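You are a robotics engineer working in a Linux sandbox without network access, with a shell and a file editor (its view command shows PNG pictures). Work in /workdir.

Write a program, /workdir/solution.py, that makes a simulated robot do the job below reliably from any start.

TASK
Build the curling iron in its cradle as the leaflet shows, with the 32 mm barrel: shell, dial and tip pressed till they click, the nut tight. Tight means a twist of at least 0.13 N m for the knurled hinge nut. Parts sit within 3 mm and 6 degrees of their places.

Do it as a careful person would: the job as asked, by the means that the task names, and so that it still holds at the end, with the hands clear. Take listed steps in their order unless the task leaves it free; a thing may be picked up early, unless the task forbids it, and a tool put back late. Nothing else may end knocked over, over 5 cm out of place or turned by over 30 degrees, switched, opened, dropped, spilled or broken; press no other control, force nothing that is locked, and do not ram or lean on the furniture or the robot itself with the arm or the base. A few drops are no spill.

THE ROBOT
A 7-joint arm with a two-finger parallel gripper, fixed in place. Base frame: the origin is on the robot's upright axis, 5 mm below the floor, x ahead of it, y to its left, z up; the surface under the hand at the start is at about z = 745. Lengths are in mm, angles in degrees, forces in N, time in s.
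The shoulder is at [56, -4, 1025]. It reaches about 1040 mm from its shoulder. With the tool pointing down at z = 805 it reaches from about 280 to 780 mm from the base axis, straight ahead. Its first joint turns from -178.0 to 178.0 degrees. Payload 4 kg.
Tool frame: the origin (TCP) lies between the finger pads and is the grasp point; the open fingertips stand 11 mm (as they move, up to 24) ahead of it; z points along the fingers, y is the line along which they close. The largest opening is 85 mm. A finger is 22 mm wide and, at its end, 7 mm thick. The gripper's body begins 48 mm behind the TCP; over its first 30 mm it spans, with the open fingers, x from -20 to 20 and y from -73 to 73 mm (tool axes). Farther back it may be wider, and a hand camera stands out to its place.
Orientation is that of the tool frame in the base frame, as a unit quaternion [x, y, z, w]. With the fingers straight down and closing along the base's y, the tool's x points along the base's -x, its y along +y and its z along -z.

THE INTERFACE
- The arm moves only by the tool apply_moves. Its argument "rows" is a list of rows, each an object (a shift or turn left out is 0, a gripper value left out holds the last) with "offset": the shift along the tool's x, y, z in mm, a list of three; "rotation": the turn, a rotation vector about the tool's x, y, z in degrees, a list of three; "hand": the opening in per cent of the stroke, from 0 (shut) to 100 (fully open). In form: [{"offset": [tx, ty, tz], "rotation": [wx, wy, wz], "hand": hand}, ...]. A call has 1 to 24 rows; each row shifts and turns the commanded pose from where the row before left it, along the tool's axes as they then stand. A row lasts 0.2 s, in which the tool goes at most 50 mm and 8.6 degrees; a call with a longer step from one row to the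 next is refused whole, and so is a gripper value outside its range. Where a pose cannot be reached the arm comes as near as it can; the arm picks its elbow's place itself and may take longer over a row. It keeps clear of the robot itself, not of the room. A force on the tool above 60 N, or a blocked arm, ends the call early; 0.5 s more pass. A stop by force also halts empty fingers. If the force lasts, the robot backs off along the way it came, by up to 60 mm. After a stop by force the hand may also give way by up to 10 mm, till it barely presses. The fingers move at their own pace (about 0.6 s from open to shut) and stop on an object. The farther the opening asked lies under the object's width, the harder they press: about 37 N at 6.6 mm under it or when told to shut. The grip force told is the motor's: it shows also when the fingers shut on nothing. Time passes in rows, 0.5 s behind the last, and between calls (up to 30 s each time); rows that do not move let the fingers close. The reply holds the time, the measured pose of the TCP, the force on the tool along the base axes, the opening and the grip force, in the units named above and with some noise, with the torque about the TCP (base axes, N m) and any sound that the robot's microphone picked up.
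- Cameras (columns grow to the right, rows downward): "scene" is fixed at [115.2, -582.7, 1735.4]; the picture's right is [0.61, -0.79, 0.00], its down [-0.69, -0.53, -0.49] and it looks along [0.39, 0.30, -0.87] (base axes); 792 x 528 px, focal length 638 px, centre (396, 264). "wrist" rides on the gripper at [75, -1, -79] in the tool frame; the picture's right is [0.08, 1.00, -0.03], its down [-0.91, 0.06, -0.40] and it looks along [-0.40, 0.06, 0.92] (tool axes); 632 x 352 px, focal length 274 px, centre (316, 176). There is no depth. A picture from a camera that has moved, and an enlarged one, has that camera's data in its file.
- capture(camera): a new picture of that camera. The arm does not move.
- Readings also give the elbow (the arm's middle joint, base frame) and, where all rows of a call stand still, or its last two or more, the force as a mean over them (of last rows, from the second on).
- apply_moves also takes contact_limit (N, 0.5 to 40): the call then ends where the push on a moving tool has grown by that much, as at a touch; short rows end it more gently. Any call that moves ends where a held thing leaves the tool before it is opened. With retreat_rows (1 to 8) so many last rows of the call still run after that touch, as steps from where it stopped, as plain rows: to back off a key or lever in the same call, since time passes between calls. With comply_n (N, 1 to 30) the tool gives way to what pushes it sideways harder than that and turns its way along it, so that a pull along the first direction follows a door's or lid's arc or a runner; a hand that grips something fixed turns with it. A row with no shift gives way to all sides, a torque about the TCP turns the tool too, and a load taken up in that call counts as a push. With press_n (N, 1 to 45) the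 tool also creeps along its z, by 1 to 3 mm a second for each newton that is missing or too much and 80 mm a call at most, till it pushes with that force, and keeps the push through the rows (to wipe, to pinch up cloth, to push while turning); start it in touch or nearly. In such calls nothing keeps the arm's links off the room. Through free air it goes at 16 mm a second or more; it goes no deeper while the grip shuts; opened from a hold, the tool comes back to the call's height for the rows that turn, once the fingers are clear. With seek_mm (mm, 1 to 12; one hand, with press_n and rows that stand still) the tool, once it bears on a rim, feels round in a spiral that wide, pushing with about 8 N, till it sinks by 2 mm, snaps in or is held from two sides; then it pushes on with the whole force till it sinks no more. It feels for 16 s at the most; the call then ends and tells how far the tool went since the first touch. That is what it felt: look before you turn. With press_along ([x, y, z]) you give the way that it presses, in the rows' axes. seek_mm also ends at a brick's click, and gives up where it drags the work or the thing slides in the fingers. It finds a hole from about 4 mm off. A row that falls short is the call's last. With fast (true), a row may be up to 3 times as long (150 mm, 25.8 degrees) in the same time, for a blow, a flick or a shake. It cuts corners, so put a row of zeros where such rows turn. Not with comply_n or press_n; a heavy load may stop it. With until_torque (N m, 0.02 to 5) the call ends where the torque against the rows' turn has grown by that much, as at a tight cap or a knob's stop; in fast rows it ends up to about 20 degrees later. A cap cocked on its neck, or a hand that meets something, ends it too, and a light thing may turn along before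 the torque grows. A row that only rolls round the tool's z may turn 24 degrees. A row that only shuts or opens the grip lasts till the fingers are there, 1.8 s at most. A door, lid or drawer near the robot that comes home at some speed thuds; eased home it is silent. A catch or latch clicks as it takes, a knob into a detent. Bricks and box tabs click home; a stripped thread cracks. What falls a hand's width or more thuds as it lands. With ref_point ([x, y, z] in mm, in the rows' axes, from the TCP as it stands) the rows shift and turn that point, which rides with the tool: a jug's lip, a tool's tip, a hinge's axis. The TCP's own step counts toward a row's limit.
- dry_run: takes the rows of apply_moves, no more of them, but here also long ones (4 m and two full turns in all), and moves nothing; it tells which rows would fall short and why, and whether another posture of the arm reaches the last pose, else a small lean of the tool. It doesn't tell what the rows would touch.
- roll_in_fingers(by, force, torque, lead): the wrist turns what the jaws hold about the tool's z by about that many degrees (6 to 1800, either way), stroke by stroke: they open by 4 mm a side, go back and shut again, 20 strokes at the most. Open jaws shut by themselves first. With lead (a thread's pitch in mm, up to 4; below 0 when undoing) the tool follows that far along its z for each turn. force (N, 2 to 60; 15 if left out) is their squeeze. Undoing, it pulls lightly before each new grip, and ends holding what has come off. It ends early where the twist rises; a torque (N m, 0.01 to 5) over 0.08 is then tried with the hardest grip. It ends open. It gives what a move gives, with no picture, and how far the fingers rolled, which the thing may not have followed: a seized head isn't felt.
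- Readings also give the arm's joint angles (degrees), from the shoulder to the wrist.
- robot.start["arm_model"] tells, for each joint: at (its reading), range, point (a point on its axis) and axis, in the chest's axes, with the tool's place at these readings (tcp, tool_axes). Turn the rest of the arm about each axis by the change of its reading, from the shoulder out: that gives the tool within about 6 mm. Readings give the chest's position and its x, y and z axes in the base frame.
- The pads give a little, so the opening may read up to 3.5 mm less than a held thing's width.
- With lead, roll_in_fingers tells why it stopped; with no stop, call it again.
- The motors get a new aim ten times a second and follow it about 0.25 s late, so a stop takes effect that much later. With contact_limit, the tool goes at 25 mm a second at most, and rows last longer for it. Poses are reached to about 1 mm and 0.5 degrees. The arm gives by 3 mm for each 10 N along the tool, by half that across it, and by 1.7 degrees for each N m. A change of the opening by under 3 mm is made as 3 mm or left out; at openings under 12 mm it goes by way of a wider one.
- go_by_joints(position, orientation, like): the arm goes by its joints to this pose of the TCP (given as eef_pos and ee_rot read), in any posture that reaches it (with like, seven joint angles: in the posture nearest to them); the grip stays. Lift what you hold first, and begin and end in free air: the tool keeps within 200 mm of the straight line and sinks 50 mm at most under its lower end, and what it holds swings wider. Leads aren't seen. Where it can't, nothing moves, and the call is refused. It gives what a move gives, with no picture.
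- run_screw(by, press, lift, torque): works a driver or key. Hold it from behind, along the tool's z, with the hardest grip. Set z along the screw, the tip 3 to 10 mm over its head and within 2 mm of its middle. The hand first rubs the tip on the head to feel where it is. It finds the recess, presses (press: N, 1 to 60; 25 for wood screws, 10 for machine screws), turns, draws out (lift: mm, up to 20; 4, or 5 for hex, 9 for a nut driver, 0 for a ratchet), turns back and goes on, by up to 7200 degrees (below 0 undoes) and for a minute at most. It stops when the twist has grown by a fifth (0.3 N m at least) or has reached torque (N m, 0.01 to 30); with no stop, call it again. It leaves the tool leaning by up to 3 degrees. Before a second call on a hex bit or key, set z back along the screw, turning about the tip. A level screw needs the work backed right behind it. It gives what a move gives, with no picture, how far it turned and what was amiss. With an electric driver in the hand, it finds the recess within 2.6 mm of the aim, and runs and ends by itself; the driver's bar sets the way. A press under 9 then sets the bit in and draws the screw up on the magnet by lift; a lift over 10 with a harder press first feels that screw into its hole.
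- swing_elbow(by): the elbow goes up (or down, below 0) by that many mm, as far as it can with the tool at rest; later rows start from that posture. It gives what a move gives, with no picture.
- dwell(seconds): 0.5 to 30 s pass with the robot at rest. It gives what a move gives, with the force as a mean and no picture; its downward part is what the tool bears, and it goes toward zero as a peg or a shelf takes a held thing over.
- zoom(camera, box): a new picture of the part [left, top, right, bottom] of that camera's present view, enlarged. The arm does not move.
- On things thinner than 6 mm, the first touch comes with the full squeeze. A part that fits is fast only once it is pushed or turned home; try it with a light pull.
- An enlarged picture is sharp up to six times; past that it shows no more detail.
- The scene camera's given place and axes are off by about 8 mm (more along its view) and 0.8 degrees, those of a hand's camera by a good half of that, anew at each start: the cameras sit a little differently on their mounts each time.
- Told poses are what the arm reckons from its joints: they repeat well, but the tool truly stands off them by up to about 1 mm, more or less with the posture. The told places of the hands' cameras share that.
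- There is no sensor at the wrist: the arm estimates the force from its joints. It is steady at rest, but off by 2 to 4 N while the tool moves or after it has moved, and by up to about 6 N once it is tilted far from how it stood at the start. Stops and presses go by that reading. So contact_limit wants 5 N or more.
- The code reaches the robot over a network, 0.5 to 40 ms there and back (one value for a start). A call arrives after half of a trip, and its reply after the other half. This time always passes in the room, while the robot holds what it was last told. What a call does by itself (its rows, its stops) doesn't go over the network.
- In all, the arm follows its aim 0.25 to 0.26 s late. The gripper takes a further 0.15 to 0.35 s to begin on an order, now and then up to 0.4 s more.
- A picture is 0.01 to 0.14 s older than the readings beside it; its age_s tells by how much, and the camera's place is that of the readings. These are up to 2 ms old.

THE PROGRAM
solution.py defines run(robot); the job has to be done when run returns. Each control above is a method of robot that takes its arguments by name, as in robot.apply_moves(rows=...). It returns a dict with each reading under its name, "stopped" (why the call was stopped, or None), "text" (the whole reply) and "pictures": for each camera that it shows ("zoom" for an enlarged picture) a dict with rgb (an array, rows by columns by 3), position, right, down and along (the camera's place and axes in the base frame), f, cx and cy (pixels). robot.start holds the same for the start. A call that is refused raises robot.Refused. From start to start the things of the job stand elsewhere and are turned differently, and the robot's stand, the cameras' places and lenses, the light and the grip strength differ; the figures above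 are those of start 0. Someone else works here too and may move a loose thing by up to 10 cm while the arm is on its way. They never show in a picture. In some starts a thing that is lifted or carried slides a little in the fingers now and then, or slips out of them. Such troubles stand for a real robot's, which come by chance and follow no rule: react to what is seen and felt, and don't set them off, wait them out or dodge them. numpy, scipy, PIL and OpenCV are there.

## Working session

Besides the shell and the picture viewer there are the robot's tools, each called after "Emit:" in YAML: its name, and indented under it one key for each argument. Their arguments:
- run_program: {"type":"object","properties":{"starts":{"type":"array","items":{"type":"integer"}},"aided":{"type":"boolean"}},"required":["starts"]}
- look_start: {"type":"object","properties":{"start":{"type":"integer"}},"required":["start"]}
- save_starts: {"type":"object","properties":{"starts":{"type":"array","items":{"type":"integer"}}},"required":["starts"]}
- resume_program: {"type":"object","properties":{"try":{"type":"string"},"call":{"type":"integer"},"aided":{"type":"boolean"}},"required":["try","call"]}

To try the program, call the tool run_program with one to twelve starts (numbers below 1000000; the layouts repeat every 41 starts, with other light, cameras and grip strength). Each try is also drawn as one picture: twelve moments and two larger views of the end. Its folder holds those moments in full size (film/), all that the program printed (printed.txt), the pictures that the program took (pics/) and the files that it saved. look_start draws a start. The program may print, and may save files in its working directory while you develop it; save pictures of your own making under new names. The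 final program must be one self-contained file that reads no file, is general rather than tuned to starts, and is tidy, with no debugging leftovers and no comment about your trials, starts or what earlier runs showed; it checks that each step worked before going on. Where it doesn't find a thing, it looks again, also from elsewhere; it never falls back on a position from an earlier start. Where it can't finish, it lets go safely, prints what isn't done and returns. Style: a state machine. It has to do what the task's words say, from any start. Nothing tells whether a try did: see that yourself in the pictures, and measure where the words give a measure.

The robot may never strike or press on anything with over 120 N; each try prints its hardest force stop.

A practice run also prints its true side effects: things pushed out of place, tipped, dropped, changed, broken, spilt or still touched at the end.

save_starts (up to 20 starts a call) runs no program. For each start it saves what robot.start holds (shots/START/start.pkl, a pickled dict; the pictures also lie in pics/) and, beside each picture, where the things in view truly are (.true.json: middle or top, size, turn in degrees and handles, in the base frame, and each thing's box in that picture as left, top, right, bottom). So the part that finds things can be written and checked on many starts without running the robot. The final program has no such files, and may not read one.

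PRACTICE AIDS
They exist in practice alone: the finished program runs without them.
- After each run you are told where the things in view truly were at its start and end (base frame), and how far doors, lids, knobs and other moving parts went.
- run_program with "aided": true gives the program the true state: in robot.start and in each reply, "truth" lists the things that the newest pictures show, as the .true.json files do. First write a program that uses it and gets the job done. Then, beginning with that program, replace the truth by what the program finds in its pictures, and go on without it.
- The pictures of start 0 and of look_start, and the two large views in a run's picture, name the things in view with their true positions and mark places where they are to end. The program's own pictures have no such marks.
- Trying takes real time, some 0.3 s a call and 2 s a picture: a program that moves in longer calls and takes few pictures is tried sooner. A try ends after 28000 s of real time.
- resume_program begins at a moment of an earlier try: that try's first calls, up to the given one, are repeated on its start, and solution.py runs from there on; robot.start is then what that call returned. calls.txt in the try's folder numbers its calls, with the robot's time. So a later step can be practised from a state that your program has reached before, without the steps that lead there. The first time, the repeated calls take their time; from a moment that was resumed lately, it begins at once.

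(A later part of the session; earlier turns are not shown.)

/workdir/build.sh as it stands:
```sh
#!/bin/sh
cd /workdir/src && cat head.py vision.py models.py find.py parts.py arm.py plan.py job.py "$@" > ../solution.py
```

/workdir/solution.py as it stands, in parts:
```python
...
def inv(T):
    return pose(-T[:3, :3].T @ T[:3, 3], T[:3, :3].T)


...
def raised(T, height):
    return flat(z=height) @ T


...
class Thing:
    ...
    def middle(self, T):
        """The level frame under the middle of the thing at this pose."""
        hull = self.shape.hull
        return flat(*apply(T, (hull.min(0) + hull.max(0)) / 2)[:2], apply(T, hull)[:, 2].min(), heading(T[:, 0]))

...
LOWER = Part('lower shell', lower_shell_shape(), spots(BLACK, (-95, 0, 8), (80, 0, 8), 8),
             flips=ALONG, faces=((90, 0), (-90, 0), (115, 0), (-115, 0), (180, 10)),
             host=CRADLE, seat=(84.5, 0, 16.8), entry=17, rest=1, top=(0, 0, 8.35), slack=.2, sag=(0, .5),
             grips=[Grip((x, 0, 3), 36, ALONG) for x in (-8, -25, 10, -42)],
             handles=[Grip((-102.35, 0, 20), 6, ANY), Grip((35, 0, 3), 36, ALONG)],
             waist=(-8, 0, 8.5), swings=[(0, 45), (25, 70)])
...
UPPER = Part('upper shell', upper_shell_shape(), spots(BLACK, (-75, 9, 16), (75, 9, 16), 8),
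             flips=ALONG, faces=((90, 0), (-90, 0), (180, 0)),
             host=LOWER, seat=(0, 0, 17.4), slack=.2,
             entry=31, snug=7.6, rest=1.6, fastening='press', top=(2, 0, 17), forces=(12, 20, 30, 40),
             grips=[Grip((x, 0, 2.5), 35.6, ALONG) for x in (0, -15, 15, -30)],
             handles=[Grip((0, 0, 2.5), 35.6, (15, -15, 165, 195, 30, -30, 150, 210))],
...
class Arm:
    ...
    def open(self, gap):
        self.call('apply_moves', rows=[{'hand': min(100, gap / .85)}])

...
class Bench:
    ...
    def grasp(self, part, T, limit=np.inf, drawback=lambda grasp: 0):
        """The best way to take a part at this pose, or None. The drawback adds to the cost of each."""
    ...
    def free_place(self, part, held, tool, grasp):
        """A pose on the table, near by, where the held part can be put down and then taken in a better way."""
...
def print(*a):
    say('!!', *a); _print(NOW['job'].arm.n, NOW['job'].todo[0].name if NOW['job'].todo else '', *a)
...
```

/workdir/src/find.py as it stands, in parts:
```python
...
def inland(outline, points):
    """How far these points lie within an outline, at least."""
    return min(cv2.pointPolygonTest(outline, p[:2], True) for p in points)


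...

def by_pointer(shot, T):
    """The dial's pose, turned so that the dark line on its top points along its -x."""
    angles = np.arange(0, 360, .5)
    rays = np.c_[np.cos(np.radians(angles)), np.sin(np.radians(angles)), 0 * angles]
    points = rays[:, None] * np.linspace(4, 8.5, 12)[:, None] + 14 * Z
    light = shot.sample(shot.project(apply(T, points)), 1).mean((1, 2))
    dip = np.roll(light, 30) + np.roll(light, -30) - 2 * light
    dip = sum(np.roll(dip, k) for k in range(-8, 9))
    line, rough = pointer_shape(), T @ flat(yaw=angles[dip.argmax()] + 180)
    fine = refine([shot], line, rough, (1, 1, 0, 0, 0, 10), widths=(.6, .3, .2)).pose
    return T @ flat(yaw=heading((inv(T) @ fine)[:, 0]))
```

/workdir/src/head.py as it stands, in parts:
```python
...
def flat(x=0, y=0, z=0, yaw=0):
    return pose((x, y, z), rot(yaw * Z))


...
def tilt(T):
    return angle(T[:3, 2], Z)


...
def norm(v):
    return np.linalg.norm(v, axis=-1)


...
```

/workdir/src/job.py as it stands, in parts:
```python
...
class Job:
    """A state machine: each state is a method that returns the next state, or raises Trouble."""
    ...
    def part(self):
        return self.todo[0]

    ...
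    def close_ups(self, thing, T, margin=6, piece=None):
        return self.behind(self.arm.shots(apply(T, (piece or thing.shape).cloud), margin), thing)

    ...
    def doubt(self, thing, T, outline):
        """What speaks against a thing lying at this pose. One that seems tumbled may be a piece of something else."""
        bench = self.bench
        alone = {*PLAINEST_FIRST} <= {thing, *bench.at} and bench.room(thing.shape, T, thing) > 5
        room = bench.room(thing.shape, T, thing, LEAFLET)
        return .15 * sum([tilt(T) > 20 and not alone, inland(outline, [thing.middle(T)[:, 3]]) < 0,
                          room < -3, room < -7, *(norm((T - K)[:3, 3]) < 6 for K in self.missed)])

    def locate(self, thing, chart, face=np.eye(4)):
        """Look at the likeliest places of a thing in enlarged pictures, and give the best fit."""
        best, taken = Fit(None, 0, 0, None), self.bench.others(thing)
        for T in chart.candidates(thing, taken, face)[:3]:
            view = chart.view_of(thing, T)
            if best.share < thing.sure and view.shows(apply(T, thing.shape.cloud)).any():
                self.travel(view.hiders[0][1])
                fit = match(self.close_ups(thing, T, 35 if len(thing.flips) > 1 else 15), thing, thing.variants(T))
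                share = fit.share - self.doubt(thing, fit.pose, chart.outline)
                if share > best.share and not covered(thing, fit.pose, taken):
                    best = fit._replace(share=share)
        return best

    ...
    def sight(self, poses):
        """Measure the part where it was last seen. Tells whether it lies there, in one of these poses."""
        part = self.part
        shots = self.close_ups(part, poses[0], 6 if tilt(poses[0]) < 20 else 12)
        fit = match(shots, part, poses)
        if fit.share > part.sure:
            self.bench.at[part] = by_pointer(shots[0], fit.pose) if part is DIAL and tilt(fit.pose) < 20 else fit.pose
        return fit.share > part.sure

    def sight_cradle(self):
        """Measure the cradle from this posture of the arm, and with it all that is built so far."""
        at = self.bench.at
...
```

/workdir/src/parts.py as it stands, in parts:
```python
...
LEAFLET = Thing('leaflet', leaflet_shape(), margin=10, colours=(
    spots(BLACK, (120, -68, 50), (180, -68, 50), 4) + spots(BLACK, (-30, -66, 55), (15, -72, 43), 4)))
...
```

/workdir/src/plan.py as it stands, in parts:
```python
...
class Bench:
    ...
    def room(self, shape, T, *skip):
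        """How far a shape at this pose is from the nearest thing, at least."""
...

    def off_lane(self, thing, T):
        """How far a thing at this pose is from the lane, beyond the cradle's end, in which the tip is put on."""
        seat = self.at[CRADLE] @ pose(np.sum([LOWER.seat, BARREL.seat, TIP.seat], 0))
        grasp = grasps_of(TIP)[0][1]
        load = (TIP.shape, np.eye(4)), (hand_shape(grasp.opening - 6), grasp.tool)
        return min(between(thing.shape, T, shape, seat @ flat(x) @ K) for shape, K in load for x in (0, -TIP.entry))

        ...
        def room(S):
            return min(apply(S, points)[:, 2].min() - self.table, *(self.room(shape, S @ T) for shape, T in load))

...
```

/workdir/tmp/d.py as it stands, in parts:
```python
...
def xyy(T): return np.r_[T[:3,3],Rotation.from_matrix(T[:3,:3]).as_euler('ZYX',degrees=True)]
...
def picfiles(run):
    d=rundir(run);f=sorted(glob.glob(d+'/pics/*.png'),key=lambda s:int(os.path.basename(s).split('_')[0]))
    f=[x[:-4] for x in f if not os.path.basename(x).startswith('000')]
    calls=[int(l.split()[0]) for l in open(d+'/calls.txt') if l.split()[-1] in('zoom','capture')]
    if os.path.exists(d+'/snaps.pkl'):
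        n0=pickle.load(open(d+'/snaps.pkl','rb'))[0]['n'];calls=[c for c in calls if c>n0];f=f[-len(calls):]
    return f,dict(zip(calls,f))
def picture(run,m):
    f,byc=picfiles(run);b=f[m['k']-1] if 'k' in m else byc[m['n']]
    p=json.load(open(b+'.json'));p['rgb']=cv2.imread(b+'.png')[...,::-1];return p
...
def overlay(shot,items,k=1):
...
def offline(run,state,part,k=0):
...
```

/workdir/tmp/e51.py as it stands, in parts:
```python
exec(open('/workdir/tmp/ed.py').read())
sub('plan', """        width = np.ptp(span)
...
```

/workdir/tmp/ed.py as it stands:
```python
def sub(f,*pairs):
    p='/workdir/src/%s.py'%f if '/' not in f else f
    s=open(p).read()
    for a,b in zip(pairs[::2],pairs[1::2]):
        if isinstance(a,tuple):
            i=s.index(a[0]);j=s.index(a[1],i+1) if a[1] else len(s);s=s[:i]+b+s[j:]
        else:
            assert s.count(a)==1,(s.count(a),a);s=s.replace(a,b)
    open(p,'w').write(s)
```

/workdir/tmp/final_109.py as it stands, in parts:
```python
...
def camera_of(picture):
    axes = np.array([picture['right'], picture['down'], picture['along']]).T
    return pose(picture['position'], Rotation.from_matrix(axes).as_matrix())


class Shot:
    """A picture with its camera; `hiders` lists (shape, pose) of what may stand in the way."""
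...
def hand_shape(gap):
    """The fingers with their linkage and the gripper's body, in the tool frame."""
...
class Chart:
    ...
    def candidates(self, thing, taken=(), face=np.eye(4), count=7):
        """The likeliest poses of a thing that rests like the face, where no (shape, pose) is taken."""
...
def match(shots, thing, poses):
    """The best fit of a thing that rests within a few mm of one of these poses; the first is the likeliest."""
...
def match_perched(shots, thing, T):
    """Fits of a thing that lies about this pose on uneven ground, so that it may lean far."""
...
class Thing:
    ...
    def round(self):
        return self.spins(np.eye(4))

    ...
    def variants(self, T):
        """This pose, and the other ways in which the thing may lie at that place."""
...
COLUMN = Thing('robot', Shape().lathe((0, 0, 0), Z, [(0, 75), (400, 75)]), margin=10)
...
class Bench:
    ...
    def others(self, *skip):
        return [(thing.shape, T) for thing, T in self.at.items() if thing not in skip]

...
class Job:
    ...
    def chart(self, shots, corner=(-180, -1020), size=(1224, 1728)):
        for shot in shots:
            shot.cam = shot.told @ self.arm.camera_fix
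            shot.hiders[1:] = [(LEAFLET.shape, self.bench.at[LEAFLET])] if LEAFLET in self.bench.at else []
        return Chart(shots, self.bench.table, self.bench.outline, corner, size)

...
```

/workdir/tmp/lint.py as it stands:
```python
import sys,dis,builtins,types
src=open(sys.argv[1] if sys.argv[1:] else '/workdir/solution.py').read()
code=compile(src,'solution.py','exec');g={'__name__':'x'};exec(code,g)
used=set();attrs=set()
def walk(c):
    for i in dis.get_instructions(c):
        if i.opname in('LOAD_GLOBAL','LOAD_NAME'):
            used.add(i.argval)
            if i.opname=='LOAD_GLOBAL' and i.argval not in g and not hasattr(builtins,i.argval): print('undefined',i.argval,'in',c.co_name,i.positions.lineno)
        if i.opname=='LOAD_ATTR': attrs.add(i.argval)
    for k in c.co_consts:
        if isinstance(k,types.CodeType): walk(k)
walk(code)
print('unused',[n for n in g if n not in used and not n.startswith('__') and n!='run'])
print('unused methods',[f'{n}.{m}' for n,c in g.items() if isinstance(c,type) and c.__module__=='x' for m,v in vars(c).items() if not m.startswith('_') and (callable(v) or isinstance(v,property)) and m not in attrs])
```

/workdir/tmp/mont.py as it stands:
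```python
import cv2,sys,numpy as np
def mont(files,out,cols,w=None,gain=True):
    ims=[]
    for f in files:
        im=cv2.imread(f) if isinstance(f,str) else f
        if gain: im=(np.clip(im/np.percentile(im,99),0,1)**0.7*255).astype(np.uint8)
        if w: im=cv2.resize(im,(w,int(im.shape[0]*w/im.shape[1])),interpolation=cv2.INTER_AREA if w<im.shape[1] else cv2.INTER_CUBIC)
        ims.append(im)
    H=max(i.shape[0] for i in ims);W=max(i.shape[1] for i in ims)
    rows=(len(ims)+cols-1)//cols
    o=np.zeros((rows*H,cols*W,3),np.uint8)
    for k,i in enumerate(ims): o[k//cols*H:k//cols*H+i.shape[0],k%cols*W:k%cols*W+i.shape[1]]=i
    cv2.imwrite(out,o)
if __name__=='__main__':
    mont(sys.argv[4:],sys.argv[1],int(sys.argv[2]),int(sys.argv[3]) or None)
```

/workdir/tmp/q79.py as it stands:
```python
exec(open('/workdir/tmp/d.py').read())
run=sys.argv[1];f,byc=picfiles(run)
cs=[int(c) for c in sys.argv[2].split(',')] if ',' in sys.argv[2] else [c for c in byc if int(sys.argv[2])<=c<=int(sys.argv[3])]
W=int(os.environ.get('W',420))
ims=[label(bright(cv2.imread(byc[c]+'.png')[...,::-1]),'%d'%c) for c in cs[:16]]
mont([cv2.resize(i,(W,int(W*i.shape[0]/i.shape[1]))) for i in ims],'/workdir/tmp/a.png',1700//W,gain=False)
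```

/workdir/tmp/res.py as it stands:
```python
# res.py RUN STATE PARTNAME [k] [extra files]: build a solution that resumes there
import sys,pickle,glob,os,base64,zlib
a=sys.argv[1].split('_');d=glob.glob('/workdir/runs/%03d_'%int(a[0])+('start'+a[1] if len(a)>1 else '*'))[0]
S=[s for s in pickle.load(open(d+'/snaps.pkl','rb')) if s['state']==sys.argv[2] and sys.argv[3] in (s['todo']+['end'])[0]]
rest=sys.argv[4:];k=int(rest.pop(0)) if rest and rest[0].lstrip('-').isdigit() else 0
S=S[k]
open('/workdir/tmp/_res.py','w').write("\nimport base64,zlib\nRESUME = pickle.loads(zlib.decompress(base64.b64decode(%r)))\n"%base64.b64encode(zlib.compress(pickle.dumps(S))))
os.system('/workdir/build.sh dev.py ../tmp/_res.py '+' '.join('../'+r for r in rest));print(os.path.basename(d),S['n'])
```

Emit:
run_program:
  starts: [459]
  aided: true

```text
start 459: the program ran to its end; ended at 176 s after 118 calls; force stops 0; side effects: none; picture: runs/110_start459/film.png
truly, at the start (base frame, mm): lower handle shell middle [291.0, -833.0, 765.0], turned 175.0 degrees; medium barrel middle [652.0, -142.0, 757.0], turned 46.0 degrees; control board middle [148.0, -510.0, 758.0], turned -142.0 degrees; cord swivel middle [116.0, -711.0, 749.0], turned -92.0 degrees; power button middle [409.0, -134.0, 750.0], turned -87.0 degrees; iron clamp middle [300.0, -317.0, 754.0], turned 49.0 degrees; upper handle shell middle [387.0, -647.0, 749.0], turned -131.0 degrees; heat dial middle [469.0, -41.0, 747.0], turned 109.0 degrees; knurled hinge nut middle [94.0, -630.0, 747.0], turned 97.0 degrees; cool tip middle [717.0, 21.0, 756.0], turned 149.0 degrees; thin barrel middle [547.0, -99.0, 755.0], turned 31.0 degrees; thick barrel middle [715.0, -212.0, 760.0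], turned 63.0 degrees
truly, at the end (base frame, mm): lower handle shell middle [291.0, -833.0, 765.0], turned 175.0 degrees; medium barrel middle [652.0, -142.0, 757.0], turned 46.0 degrees; control board middle [148.0, -510.0, 758.0], turned -142.0 degrees; cord swivel middle [116.0, -711.0, 749.0], turned -92.0 degrees; power button middle [409.0, -134.0, 750.0], turned -87.0 degrees; iron clamp middle [300.0, -317.0, 754.0], turned 49.0 degrees; upper handle shell middle [387.0, -647.0, 749.0], turned -131.0 degrees; heat dial middle [469.0, -41.0, 747.0], turned 109.0 degrees; knurled hinge nut middle [94.0, -630.0, 747.0], turned 97.0 degrees; cool tip middle [717.0, 21.0, 756.0], turned 149.0 degrees
{'32 mm barrel': [652.0, -144.0], '38 mm barrel': [716.0, -214.0], '25 mm barrel': [547.0, -101.0], 'board': [148.0, -512.0], 'clamp': [301.0, -319.0], 'lower shell': [291.0, -835.0], 'upper shell': [387.0, -649.0], 'button': [409.0, -136.0], 'nut': [94.0, -633.0], 'tip': [718.0, 20.0], 'dial': [470.0, -41.0], 'swivel': [116.0, -713.0]}
118 lower shell Not done: lower shell, 32 mm barrel, board, swivel, button, upper shell, dial, clamp, nut, tip.
cpu 35
```

```bash
cd /workdir && cp tmp/final_109.py solution.py && grep locate runs/110_start459/log.txt | cut -c1-100; cat > tmp/q85.py <<'E'
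exec(open('/workdir/tmp/d.py').read())
job=offline('110_459','approach','lower',-1)
job=job[0] if isinstance(job,tuple) else job
b=job.bench; T=b.at[LOWER]; g=b.grasp(LOWER,T,drawback=job.drawback); print(xyy(g.tool),g[1:])
b.at.pop(LOWER)
P=b.free_place(LOWER,inv(g.tool),raised(T@g.tool,25),g); print('place',xyy(LOWER.middle(P)))
b.at.pop(UPPER)
P=b.free_place(LOWER,inv(g.tool),raised(T@g.tool,25),g); print('place without upper',xyy(LOWER.middle(P)))
E
python3 tmp/q85.py; sed -n 60,142p runs/109_start459/calls.txt | awk '{printf "%s %d %s; ", $1,$2,substr($4,1,1)}'; echo; sed -n 60,118p runs/110_start459/calls.txt | awk '{printf "%s %d %s; ", $1,$2,substr($4,1,1)}'; python3 tmp/q79.py 109_459 92 142
```

```text
   #1 locate 32 mm barrel 1 0.93 [-0.24 -0.68 -0.1   0.   -0.    2.52]
   #2 locate 38 mm barrel 2 0.96 [-0.31  0.48 -0.1  -0.   -0.   -0.18]
   #3 locate 25 mm barrel 1 0.89 [ 0.   -0.12 -0.08  0.   -0.    1.86]
   #4 locate board 1 0.98 [ 0.26 -0.05  0.08  0.    0.   -0.02]
   #5 locate clamp 2 0.88 [-0.86  0.7  -0.06  0.    0.   -0.38]
   #6 locate lower shell 2 0.98 [-0.09  0.42 -0.06  0.   -0.    0.01]
   #7 locate upper shell 2 1.00 [-0.12  0.1  -0.15 -0.   -0.    0.05]
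   #8 locate button 1 0.98 [ 0.05 -0.16 -0.01  0.   -0.    0.  ]
   #9 locate nut 1 1.00 [ 0.16 -0.14 -0.   -0.   -0.   -0.  ]
   #10 locate tip 1 0.97 [-0.22  0.42 -0.04  0.    0.   -1.61]
   #11 locate dial 1 0.99 [ 0.21 -0.   -0.02  0.   -0.    0.  ]
   #12 locate swivel 1 0.94 [ 0.19 -0.19  0.02 -0.   -0.   -0.58]
[-99.97  -8.88  45.69 105.   -40.   180.  ] (6, 20, False, 0, array([0., 0., 1.]), 0)
place [ 241.92 -634.23  740.08  -93.58    0.      0.  ]
place without upper [ 285.73 -620.    740.08  150.42    0.      0.  ]
60 80 s; 61 81 d; 62 81 c; 63 85 a; 64 86 d; 65 86 c; 66 89 a; 67 90 d; 68 90 c; 69 93 a; 70 103 a; 71 104 a; 72 104 a; 73 105 d; 74 106 z; 75 108 z; 76 108 z; 77 109 z; 78 116 a; 79 117 a; 80 119 s; 81 120 d; 82 120 z; 83 123 a; 84 124 a; 85 125 d; 86 125 z; 87 125 z; 88 130 a; 89 131 s; 90 132 d; 91 132 z; 92 132 z; 93 138 a; 94 139 d; 95 139 z; 96 139 z; 97 144 a; 98 144 a; 99 145 d; 100 145 z; 101 150 a; 102 151 a; 103 152 s; 104 153 d; 105 153 z; 106 162 a; 107 163 a; 108 164 d; 109 164 z; 110 165 z; 111 173 a; 112 174 a; 113 175 d; 114 175 z; 115 178 a; 116 182 a; 117 183 a; 118 184 d; 119 184 z; 120 184 z; 121 190 a; 122 192 d; 123 192 z; 124 192 z; 125 192 a; 126 193 a; 127 194 a; 128 196 a; 129 197 a; 130 198 a; 131 203 a; 132 204 a; 133 206 s; 134 208 a; 135 209 a; 136 211 a; 137 212 a; 138 217 a; 139 218 d; 140 218 z; 141 218 z; 142 218 z; 
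60 79 c; 61 82 a; 62 83 s; 63 85 d; 64 85 c; 65 88 a; 66 88 a; 67 90 d; 68 90 c; 69 92 a; 70 93 d; 71 93 c; 72 97 a; 73 105 a; 74 107 a; 75 107 a; 76 108 d; 77 108 z; 78 110 z; 79 110 z; 80 111 z; 81 118 a; 82 119 a; 83 120 s; 84 122 d; 85 122 z; 86 125 a; 87 126 d; 88 126 z; 89 126 z; 90 130 a; 91 131 s; 92 132 d; 93 132 z; 94 132 z; 95 138 a; 96 139 d; 97 139 z; 98 139 z; 99 144 a; 100 144 a; 101 145 d; 102 146 z; 103 150 a; 104 151 s; 105 152 d; 106 152 z; 107 161 a; 108 161 a; 109 162 d; 110 162 z; 111 164 a; 112 165 d; 113 165 z; 114 173 a; 115 173 a; 116 174 s; 117 175 d; 118 175 z; 
```

View /workdir/tmp/a.png

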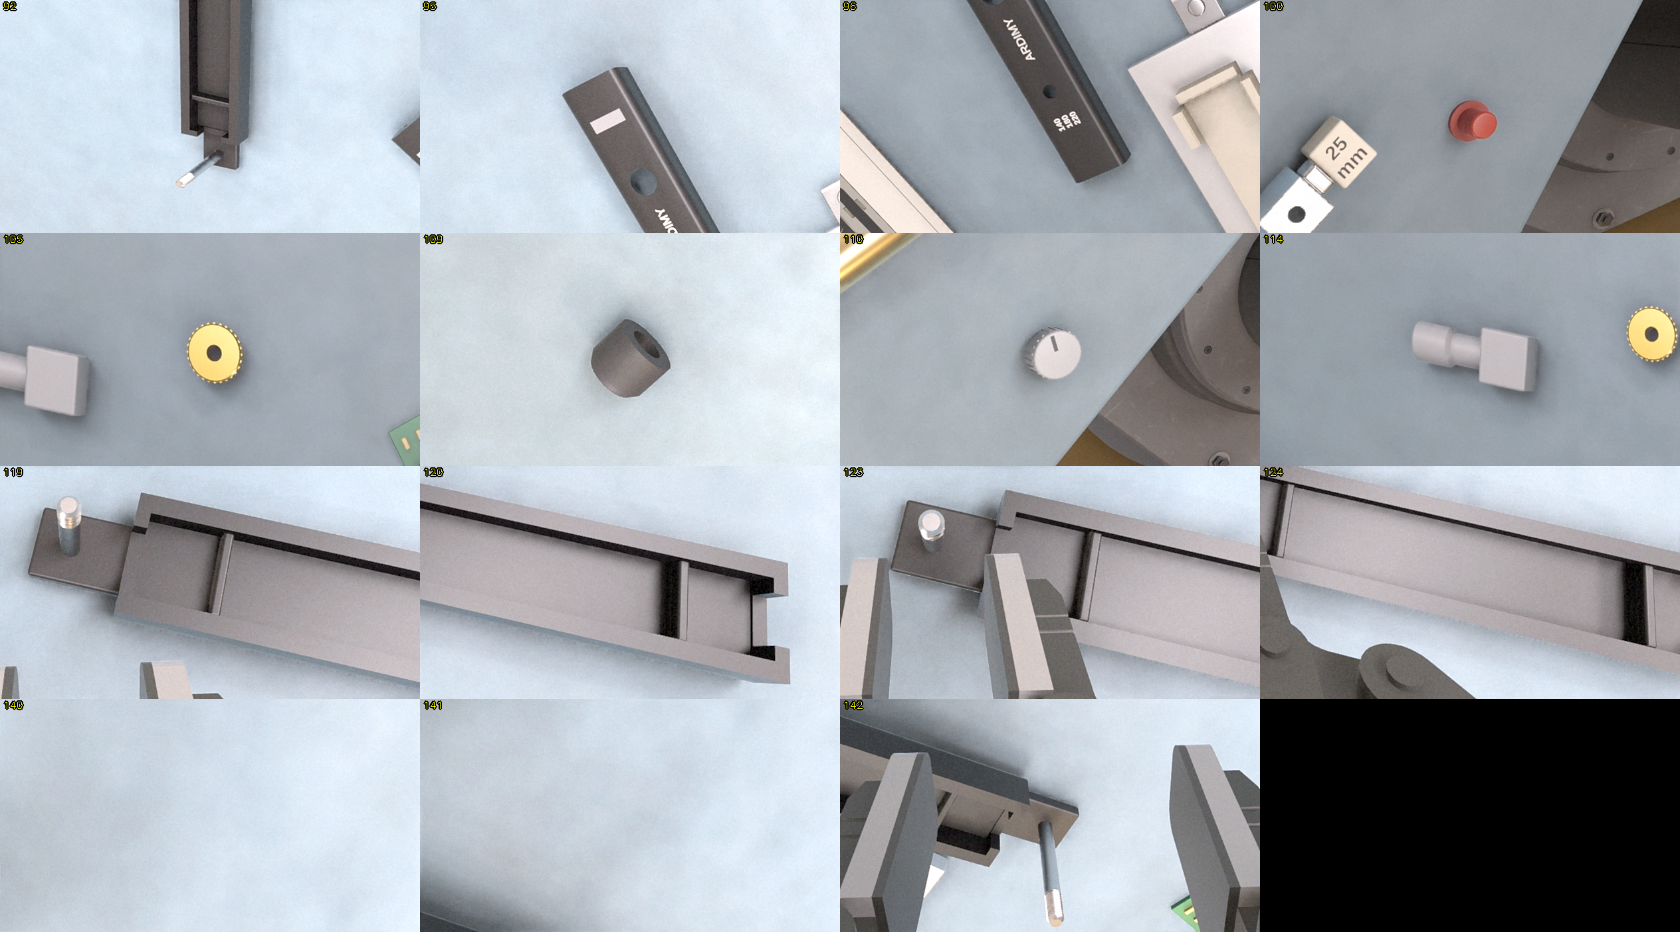

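```bash
cd /workdir && cat > solution.py <<'E'
def run(robot):
    print(*map(robot.start.get, ('eef_pos', 'ee_rot', 'finger_gap', 'gripper_force', 'stopped')))
    for i in range(2):
        r = robot.capture(camera='scene')
        print([(x['centre'], x['yaw'], x['tilt']) for x in r['truth'] if 'lower' in x['name']])
        robot.dwell(seconds=3)
E
```

```text
(no output)
```

Emit:
resume_program:
  try: "109_start459"
  call: 131
  aided: true

```text
start 459: the program ran to its end; ended at 211 s after 4 calls; force stops 0; side effects: mi lower is still touched; picture: runs/111_start459/film.png
truly, at the start (base frame, mm): lower handle shell middle [291.0, -833.0, 765.0], turned 175.0 degrees; medium barrel middle [652.0, -142.0, 757.0], turned 46.0 degrees; control board middle [148.0, -510.0, 758.0], turned -142.0 degrees; cord swivel middle [116.0, -711.0, 749.0], turned -92.0 degrees; power button middle [409.0, -134.0, 750.0], turned -87.0 degrees; iron clamp middle [300.0, -317.0, 754.0], turned 49.0 degrees; upper handle shell middle [387.0, -647.0, 749.0], turned -131.0 degrees; heat dial middle [469.0, -41.0, 747.0], turned 109.0 degrees; knurled hinge nut middle [94.0, -630.0, 747.0], turned 97.0 degrees; cool tip middle [717.0, 21.0, 756.0], turned 149.0 degrees; thin barrel middle [547.0, -99.0, 755.0], turned 31.0 degrees; thick barrel middle [715.0, -212.0, 760.0], turned 63.0 degrees
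truly, at the end (base frame, mm): lower handle shell middle [321.0, -594.0, 811.0], turned -34.0 degrees; control board middle [148.0, -510.0, 758.0], turned -142.0 degrees; cord swivel middle [116.0, -711.0, 749.0], turned -92.0 degrees; power button middle [409.0, -134.0, 750.0], turned -87.0 degrees; iron clamp middle [300.0, -317.0, 754.0], turned 49.0 degrees; upper handle shell middle [387.0, -647.0, 749.0], turned -131.0 degrees; heat dial middle [469.0, -41.0, 747.0], turned 109.0 degrees; knurled hinge nut middle [94.0, -630.0, 747.0], turned 97.0 degrees; cool tip middle [717.0, 21.0, 756.0], turned 149.0 degrees; leaflet middle [666.0, -610.0, 873.0], turned -122.0 degrees
[236.7, -548.3, 825.8] [0.935, 0.094, 0.34, -0.032] 5.5 31.1 None
[([321.0, -594.0, 812.0], -34.0, 8)]
[([321.0, -594.0, 811.0], -34.0, 7)]
```

```bash
cd /workdir && cp tmp/final_109.py solution.py && cat > tmp/q86.py <<'E'
exec(open('/workdir/tmp/d.py').read())
job=offline('110_459','approach','lower',-1)
job=job[0] if isinstance(job,tuple) else job
b=job.bench; b.at.pop(LOWER); run='109_459'; f,byc=picfiles(run)
def sh(c):
    p=picture(run,dict(n=c)); return Shot(p,job.arm.camera_fix,[(hand_shape(0),camera_of(p)@inv(job.arm.mount))])
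shots=[sh(c) for c in (148,153,157)]
ch=job.chart(shots,np.array([242,-634])-300,(600,600))
C=ch.candidates(LOWER,b.others(LOWER))[:3]
for T in C: print('cand',xyy(LOWER.middle(T))[:4])
z=[sh(160),sh(161)]
for s in z: s.hiders+=b.others(COLUMN)
fit=match(z,LOWER,LOWER.variants(C[0])); print('level',xyy(fit.pose),fit.share)
for K in (C[0],raised(C[0],10),raised(fit.pose,10)):
    t=time.time(); F=sorted(match_perched(z,LOWER,K),key=lambda f:-f.share)
    print('%.1fs'%(time.time()-t),[(xyy(f.pose).round(1).tolist(),round(f.share,2),f.count) for f in F[:2]])
mont([overlay(s,[(LOWER.shape,F[0].pose)]) for s in z],'/workdir/tmp/a.png',2,gain=False)
E
python3 tmp/q86.py
```

```text
cand [ 325.63 -594.33  740.39  -32.59]
cand [ 325.7  -594.25  740.25  147.61]
cand [ 356.96 -612.54  740.3   -30.47]
level [ 337.18 -602.38  740.56  -32.94   -0.     -0.  ] 0.85
2.5s [([337.1, -602.1, 752.6, -32.8, -4.7, 0.1], np.float64(0.97), 972), ([337.1, -602.1, 752.7, -32.8, -4.7, 0.1], np.float64(0.97), 968)]
2.5s [([337.1, -602.1, 752.6, -32.8, -4.7, 0.1], np.float64(0.97), 972), ([337.1, -602.1, 752.7, -32.8, -4.7, 0.1], np.float64(0.97), 968)]
2.5s [([337.1, -602.1, 752.6, -32.8, -4.7, 0.1], np.float64(0.97), 972), ([337.1, -602.1, 752.7, -32.8, -4.7, 0.1], np.float64(0.97), 968)]
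```

```bash
cd /workdir && cat > tmp/e52.py <<'E'
exec(open('/workdir/tmp/ed.py').read())
sub('job', """        fit = match(shots, part, poses)
        if fit.share > part.sure:
""", """        fit = match(shots, part, poses)
        if fit.share < part.sure and part.waist:    # a long part may lean on another
            leaning = [other for other in match_perched(shots, part, raised(poses[0], 8))
                       if other.share > part.sure + .1 and other.count > 80]
            fit = max([fit, *leaning], key=lambda fit: fit.share)
        if fit.share > part.sure:
""")
E
python3 tmp/e52.py; cat > tmp/x30.py <<'E'

# practice only: go on after the lower shell was set down; stop once it is in
_ap = Job.approach
def approach(self):
    if not hasattr(self, 'begun'):
        self.begun = 1; self.arm.aim = self.arm.pose
        self.bench.at[LOWER] = flat(241.9, -634.2, 740.1, -93.6) @ flat(13.7)
    return _ap(self) if self.part is LOWER else None
Job.approach = approach
E
python3 tmp/res.py 110_459 approach lower -1 tmp/x30.py
```

```text
110_start459 118
```

Emit:
resume_program:
  try: "109_start459"
  call: 136

```text
start 459: the program ran to its end; ended at 2816 s after 1486 calls; force stops 0; side effects: none; picture: runs/112_start459/film.png
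truly, at the start (base frame, mm): lower handle shell middle [291.0, -833.0, 765.0], turned 175.0 degrees; medium barrel middle [652.0, -142.0, 757.0], turned 46.0 degrees; control board middle [148.0, -510.0, 758.0], turned -142.0 degrees; cord swivel middle [116.0, -711.0, 749.0], turned -92.0 degrees; power button middle [409.0, -134.0, 750.0], turned -87.0 degrees; iron clamp middle [300.0, -317.0, 754.0], turned 49.0 degrees; upper handle shell middle [387.0, -647.0, 749.0], turned -131.0 degrees; heat dial middle [469.0, -41.0, 747.0], turned 109.0 degrees; knurled hinge nut middle [94.0, -630.0, 747.0], turned 97.0 degrees; cool tip middle [717.0, 21.0, 756.0], turned 149.0 degrees; thin barrel middle [547.0, -99.0, 755.0], turned 31.0 degrees; thick barrel middle [715.0, -212.0, 760.0], turned 63.0 degrees
truly, at the end (base frame, mm): lower handle shell middle [323.0, -592.0, 775.0], turned -33.0 degrees; medium barrel middle [652.0, -142.0, 757.0], turned 46.0 degrees; control board middle [148.0, -510.0, 758.0], turned -142.0 degrees; cord swivel middle [116.0, -711.0, 749.0], turned -92.0 degrees; power button middle [409.0, -134.0, 750.0], turned -87.0 degrees; iron clamp middle [300.0, -317.0, 754.0], turned 49.0 degrees; upper handle shell middle [387.0, -647.0, 749.0], turned -131.0 degrees; heat dial middle [469.0, -41.0, 747.0], turned 109.0 degrees; knurled hinge nut middle [94.0, -630.0, 747.0], turned 97.0 degrees; cool tip middle [717.0, 21.0, 756.0], turned 149.0 degrees; thin barrel middle [547.0, -99.0, 755.0], turned 31.0 degrees
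125 lower shell approach: the lower shell is no longer where it was
431 lower shell approach: the lower shell is no longer where it was
672 lower shell approach: the lower shell cannot be reached
958 lower shell approach: the lower shell is no longer where it was
1287 lower shell approach: the lower shell is no longer where it was
1603 lower shell approach: the lower shell is no longer where it was
1604 lower shell Not done: lower shell, 32 mm barrel, board, swivel, button, upper shell, dial, clamp, nut, tip.
cpu 1502
```

```bash
cd /workdir && cp tmp/final_109.py solution.py; awk '!/locate/ || $6>0.66' runs/112_start459/log.txt | grep -v sight_cradle | cut -c1-120 | head -40
```

```text
118 t211 cpu0 APPROACH lower shell 
   #0 sight lower shell 3 0.08 [ 5.98 -4.13  0.03  0.    0.   -0.86]
!! approach: the lower shell is no longer where it was
125 t225 cpu7 RECOVER lower shell 
125 t225 cpu7 APPROACH lower shell 
125 t225 cpu7 LOOK_FOR_PART lower shell 
   #1 locate lower shell 2 0.85 [ 0.27 -0.79  0.18 -0.    0.   -0.27]
   #2 locate lower shell 2 0.70 [ 0.17  0.76  0.18  0.    0.   -0.31]
   #10 locate lower shell 2 0.68 [ -3.07  11.43  37.53 154.97  -0.7   -3.18]
   #13 locate lower shell 2 0.68 [ -23.33  -12.25   39.31    0.07 -175.53  -38.91]
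   #16 locate lower shell 2 0.71 [  0.91   0.51  31.68 179.29  -0.47 -15.69]
   #17 locate lower shell 2 0.85 [   0.93   -0.06   31.66   -0.02 -170.      0.  ]
   #19 locate lower shell 2 0.85 [ 1.22 -0.38  0.05 -0.   -0.   -0.48]
   #20 locate lower shell 2 0.68 [ 3.19 -0.22 -0.02 -0.   -0.   -0.59]
   #29 locate lower shell 2 0.69 [  1.31  12.31  39.43 155.    -0.09  -0.39]
   #34 locate lower shell 2 0.83 [   7.37   -2.13   30.67 -178.95   -5.2    15.66]
   #35 locate lower shell 2 0.68 [   8.73   -2.72   30.47 -178.82   -6.64   15.65]
   #36 locate lower shell 2 0.84 [  -0.01   -0.09   31.93 -179.26   -0.91   15.68]
380 t700 cpu297 LOOK_ON_WORK lower shell 
   #74 look_on_work lower shell 5 0.38 [ 0.08  0.35 -0.46  0.71  1.19  0.54]
   #75 look_on_work lower shell 5 0.38 [ 0.11  0.12  0.1   0.69 -0.08  0.29]
   #77 look_on_work lower shell 5 0.30 [-0.52  2.95 -1.87  4.22  1.73  1.65]
   #78 look_on_work lower shell 5 0.28 [ 0.06 -0.3   1.14 -0.11 -0.93 -0.34]
   #80 look_on_work lower shell 4 0.32 [ 0.35  0.68 -2.34 -0.08 -0.1   0.04]
   #81 look_on_work lower shell 4 0.33 [-0.18  0.06  0.84 -0.08  0.11  0.04]
418 t762 cpu331 APPROACH lower shell 
   #82 sight lower shell 3 0.74 [ -5.84   0.02 -12.74  -0.    -0.04  -0.  ]
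   #83 sight lower shell 3 0.46 [-2.23 -0.02 -2.28 -0.    0.04  0.  ]
!! approach: the lower shell is no longer where it was
431 t781 cpu337 RECOVER lower shell 
431 t781 cpu337 APPROACH lower shell 
431 t781 cpu337 LOOK_FOR_PART lower shell 
   #89 locate lower shell 1 0.70 [10.51 13.56 37.4  89.78 -8.14 -7.56]
   #94 locate lower shell 2 0.71 [-4.45 -0.33 -0.54  0.    0.15 -0.07]
   #98 locate lower shell 2 0.68 [-2.18  0.2  -0.33 -0.    0.63  0.3 ]
   #102 locate lower shell 2 0.84 [ 0.06 -0.53  0.1  -0.    0.   -0.3 ]
   #103 locate lower shell 2 0.70 [-0.1   0.52  0.11  0.   -0.   -0.79]
   #111 locate lower shell 2 0.70 [ -1.27  11.39  37.41 154.97  -0.66  -2.99]
   #114 locate lower shell 2 0.69 [ -20.33  -12.51   39.84    0.05 -175.6   -38.93]
   #117 locate lower shell 2 0.85 [   1.16   -0.44   31.69    0.43 -170.     -0.04]
```

```bash
cd /workdir && cat > tmp/e53.py <<'E'
exec(open('/workdir/tmp/ed.py').read())
sub('job', """        if fit.share < part.sure and part.waist:    # a long part may lean on another
            leaning = [other for other in match_perched(shots, part, raised(poses[0], 8))
                       if other.share > part.sure + .1 and other.count > 80]
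            fit = max([fit, *leaning], key=lambda fit: fit.share)
""", """        if fit.share < part.sure and self.bench.cuts(part, poses[0], 3):
            fit = or_leaning(fit, shots, part, poses[0])
""",
"""                fit = match(self.close_ups(thing, T, 35 if len(thing.flips) > 1 else 15), thing, thing.variants(T))
""", """                shots = self.close_ups(thing, T, 35 if len(thing.flips) > 1 else 15)
                fit = match(shots, thing, thing.variants(T))
                if fit.share > .55 and self.bench.cuts(thing, fit.pose, -3):
                    fit = or_leaning(fit, shots, thing, raised(fit.pose, 8))
""",
"""        room = bench.room(thing.shape, T, thing, LEAFLET)
        return .15 * sum([tilt(T) > 20 and not alone, inland(outline, [thing.middle(T)[:, 3]]) < 0,
                          room < -3, room < -7, *(norm((T - K)[:3, 3]) < 6 for K in self.missed)])
""", """        room = bench.elbow_room(thing, T)
        return .15 * sum([tilt(T) > 20 and not alone, inland(outline, [thing.middle(T)[:, 3]]) < 0,
                          room < -3, room < -7, *(norm((T - K)[:3, 3]) < 6 for K in self.missed)])
""")
sub('job', "self.bench.cuts(part, poses[0], 3)", "self.bench.room_round(part, poses[0]) < 3",
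    "self.bench.cuts(thing, fit.pose, -3)", "self.bench.room_round(thing, fit.pose) < -3", "bench.elbow_room(", "bench.room_round(")
sub('plan', '''    def off_lane(self, thing, T):''', '''    def room_round(self, thing, T):
        """How far a thing at this pose is from the others that it might lie on."""
        return self.room(thing.shape, T, thing, LEAFLET)

    def off_lane(self, thing, T):''')
sub('find', '''def by_pointer(shot, T):''', '''def or_leaning(fit, shots, part, T):
    """This fit, or a plainly better one about that pose, in which a long part leans on another thing."""
    fits = match_perched(shots, part, T) if part.waist and tilt(T) < 20 else []
    better = [other for other in fits if other.share > max(fit.share + .05, part.sure + .1) and other.count > 80]
    return max([fit, *better], key=lambda fit: fit.share)


def by_pointer(shot, T):''')
E
python3 tmp/e53.py; echo "PATIENCE_DEV = 3
_rec = Job.recover
Job.recover = lambda self: None if self.setbacks > 2 else _rec(self)" >> tmp/x30.py; python3 tmp/res.py 110_459 approach lower -1 tmp/x30.py
```

```text
110_start459 118
```

Emit:
resume_program:
  try: "109_start459"
  call: 136

```text
start 459: the program ran to its end; ended at 297 s after 75 calls; force stops 0; side effects: none; picture: runs/113_start459/film.png
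truly, at the start (base frame, mm): lower handle shell middle [291.0, -833.0, 765.0], turned 175.0 degrees; medium barrel middle [652.0, -142.0, 757.0], turned 46.0 degrees; control board middle [148.0, -510.0, 758.0], turned -142.0 degrees; cord swivel middle [116.0, -711.0, 749.0], turned -92.0 degrees; power button middle [409.0, -134.0, 750.0], turned -87.0 degrees; iron clamp middle [300.0, -317.0, 754.0], turned 49.0 degrees; upper handle shell middle [387.0, -647.0, 749.0], turned -131.0 degrees; heat dial middle [469.0, -41.0, 747.0], turned 109.0 degrees; knurled hinge nut middle [94.0, -630.0, 747.0], turned 97.0 degrees; cool tip middle [717.0, 21.0, 756.0], turned 149.0 degrees; thin barrel middle [547.0, -99.0, 755.0], turned 31.0 degrees; thick barrel middle [715.0, -212.0, 760.0], turned 63.0 degrees
truly, at the end (base frame, mm): lower handle shell middle [428.0, -465.0, 782.0], turned -128.0 degrees; medium barrel middle [652.0, -142.0, 757.0], turned 46.0 degrees; control board middle [148.0, -510.0, 758.0], turned -142.0 degrees; cord swivel middle [116.0, -711.0, 749.0], turned -92.0 degrees; power button middle [409.0, -134.0, 750.0], turned -87.0 degrees; iron clamp middle [300.0, -317.0, 754.0], turned 49.0 degrees; upper handle shell middle [387.0, -647.0, 749.0], turned -131.0 degrees; heat dial middle [469.0, -41.0, 747.0], turned 109.0 degrees; knurled hinge nut middle [94.0, -630.0, 747.0], turned 97.0 degrees; cool tip middle [717.0, 21.0, 756.0], turned 149.0 degrees; leaflet middle [666.0, -610.0, 873.0], turned -122.0 degrees; thin barrel middle [547.0, -99.0, 755.0], turned 31.0 degrees
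125 lower shell approach: the lower shell is no longer where it was
193 32 mm barrel Not done: 32 mm barrel, board, swivel, button, upper shell, dial, clamp, nut, tip.
cpu 16
```

```bash
cd /workdir && ./build.sh && python3 tmp/lint.py; awk 'length>120' solution.py; diff solution.py tmp/final_109.py; cp solution.py tmp/final_114.py; rm -rf src_bak14; cp -r src src_bak14
```

```text
unused []
unused methods ['Job.twist', 'Job.press', 'Job.lay', 'Job.screw']
754,760d753
< def or_leaning(fit, shots, part, T):
<     """This fit, or a plainly better one about that pose, in which a long part leans on another thing."""
<     fits = match_perched(shots, part, T) if part.waist and tilt(T) < 20 else []
<     better = [other for other in fits if other.share > max(fit.share + .05, part.sure + .1) and other.count > 80]
<     return max([fit, *better], key=lambda fit: fit.share)
< 
< 
1288,1291d1280
<     def room_round(self, thing, T):
<         """How far a thing at this pose is from the others that it might lie on."""
<         return self.room(thing.shape, T, thing, LEAFLET)
< 
1528c1517
<         room = bench.room_round(thing, T)
---
>         room = bench.room(thing.shape, T, thing, LEAFLET)
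1539,1542c1528
<                 shots = self.close_ups(thing, T, 35 if len(thing.flips) > 1 else 15)
<                 fit = match(shots, thing, thing.variants(T))
<                 if fit.share > .55 and self.bench.room_round(thing, fit.pose) < -3:
<                     fit = or_leaning(fit, shots, thing, raised(fit.pose, 8))
---
>                 fit = match(self.close_ups(thing, T, 35 if len(thing.flips) > 1 else 15), thing, thing.variants(T))
1566,1567d1551
<         if fit.share < part.sure and self.bench.room_round(part, poses[0]) < 3:
<             fit = or_leaning(fit, shots, part, poses[0])
```

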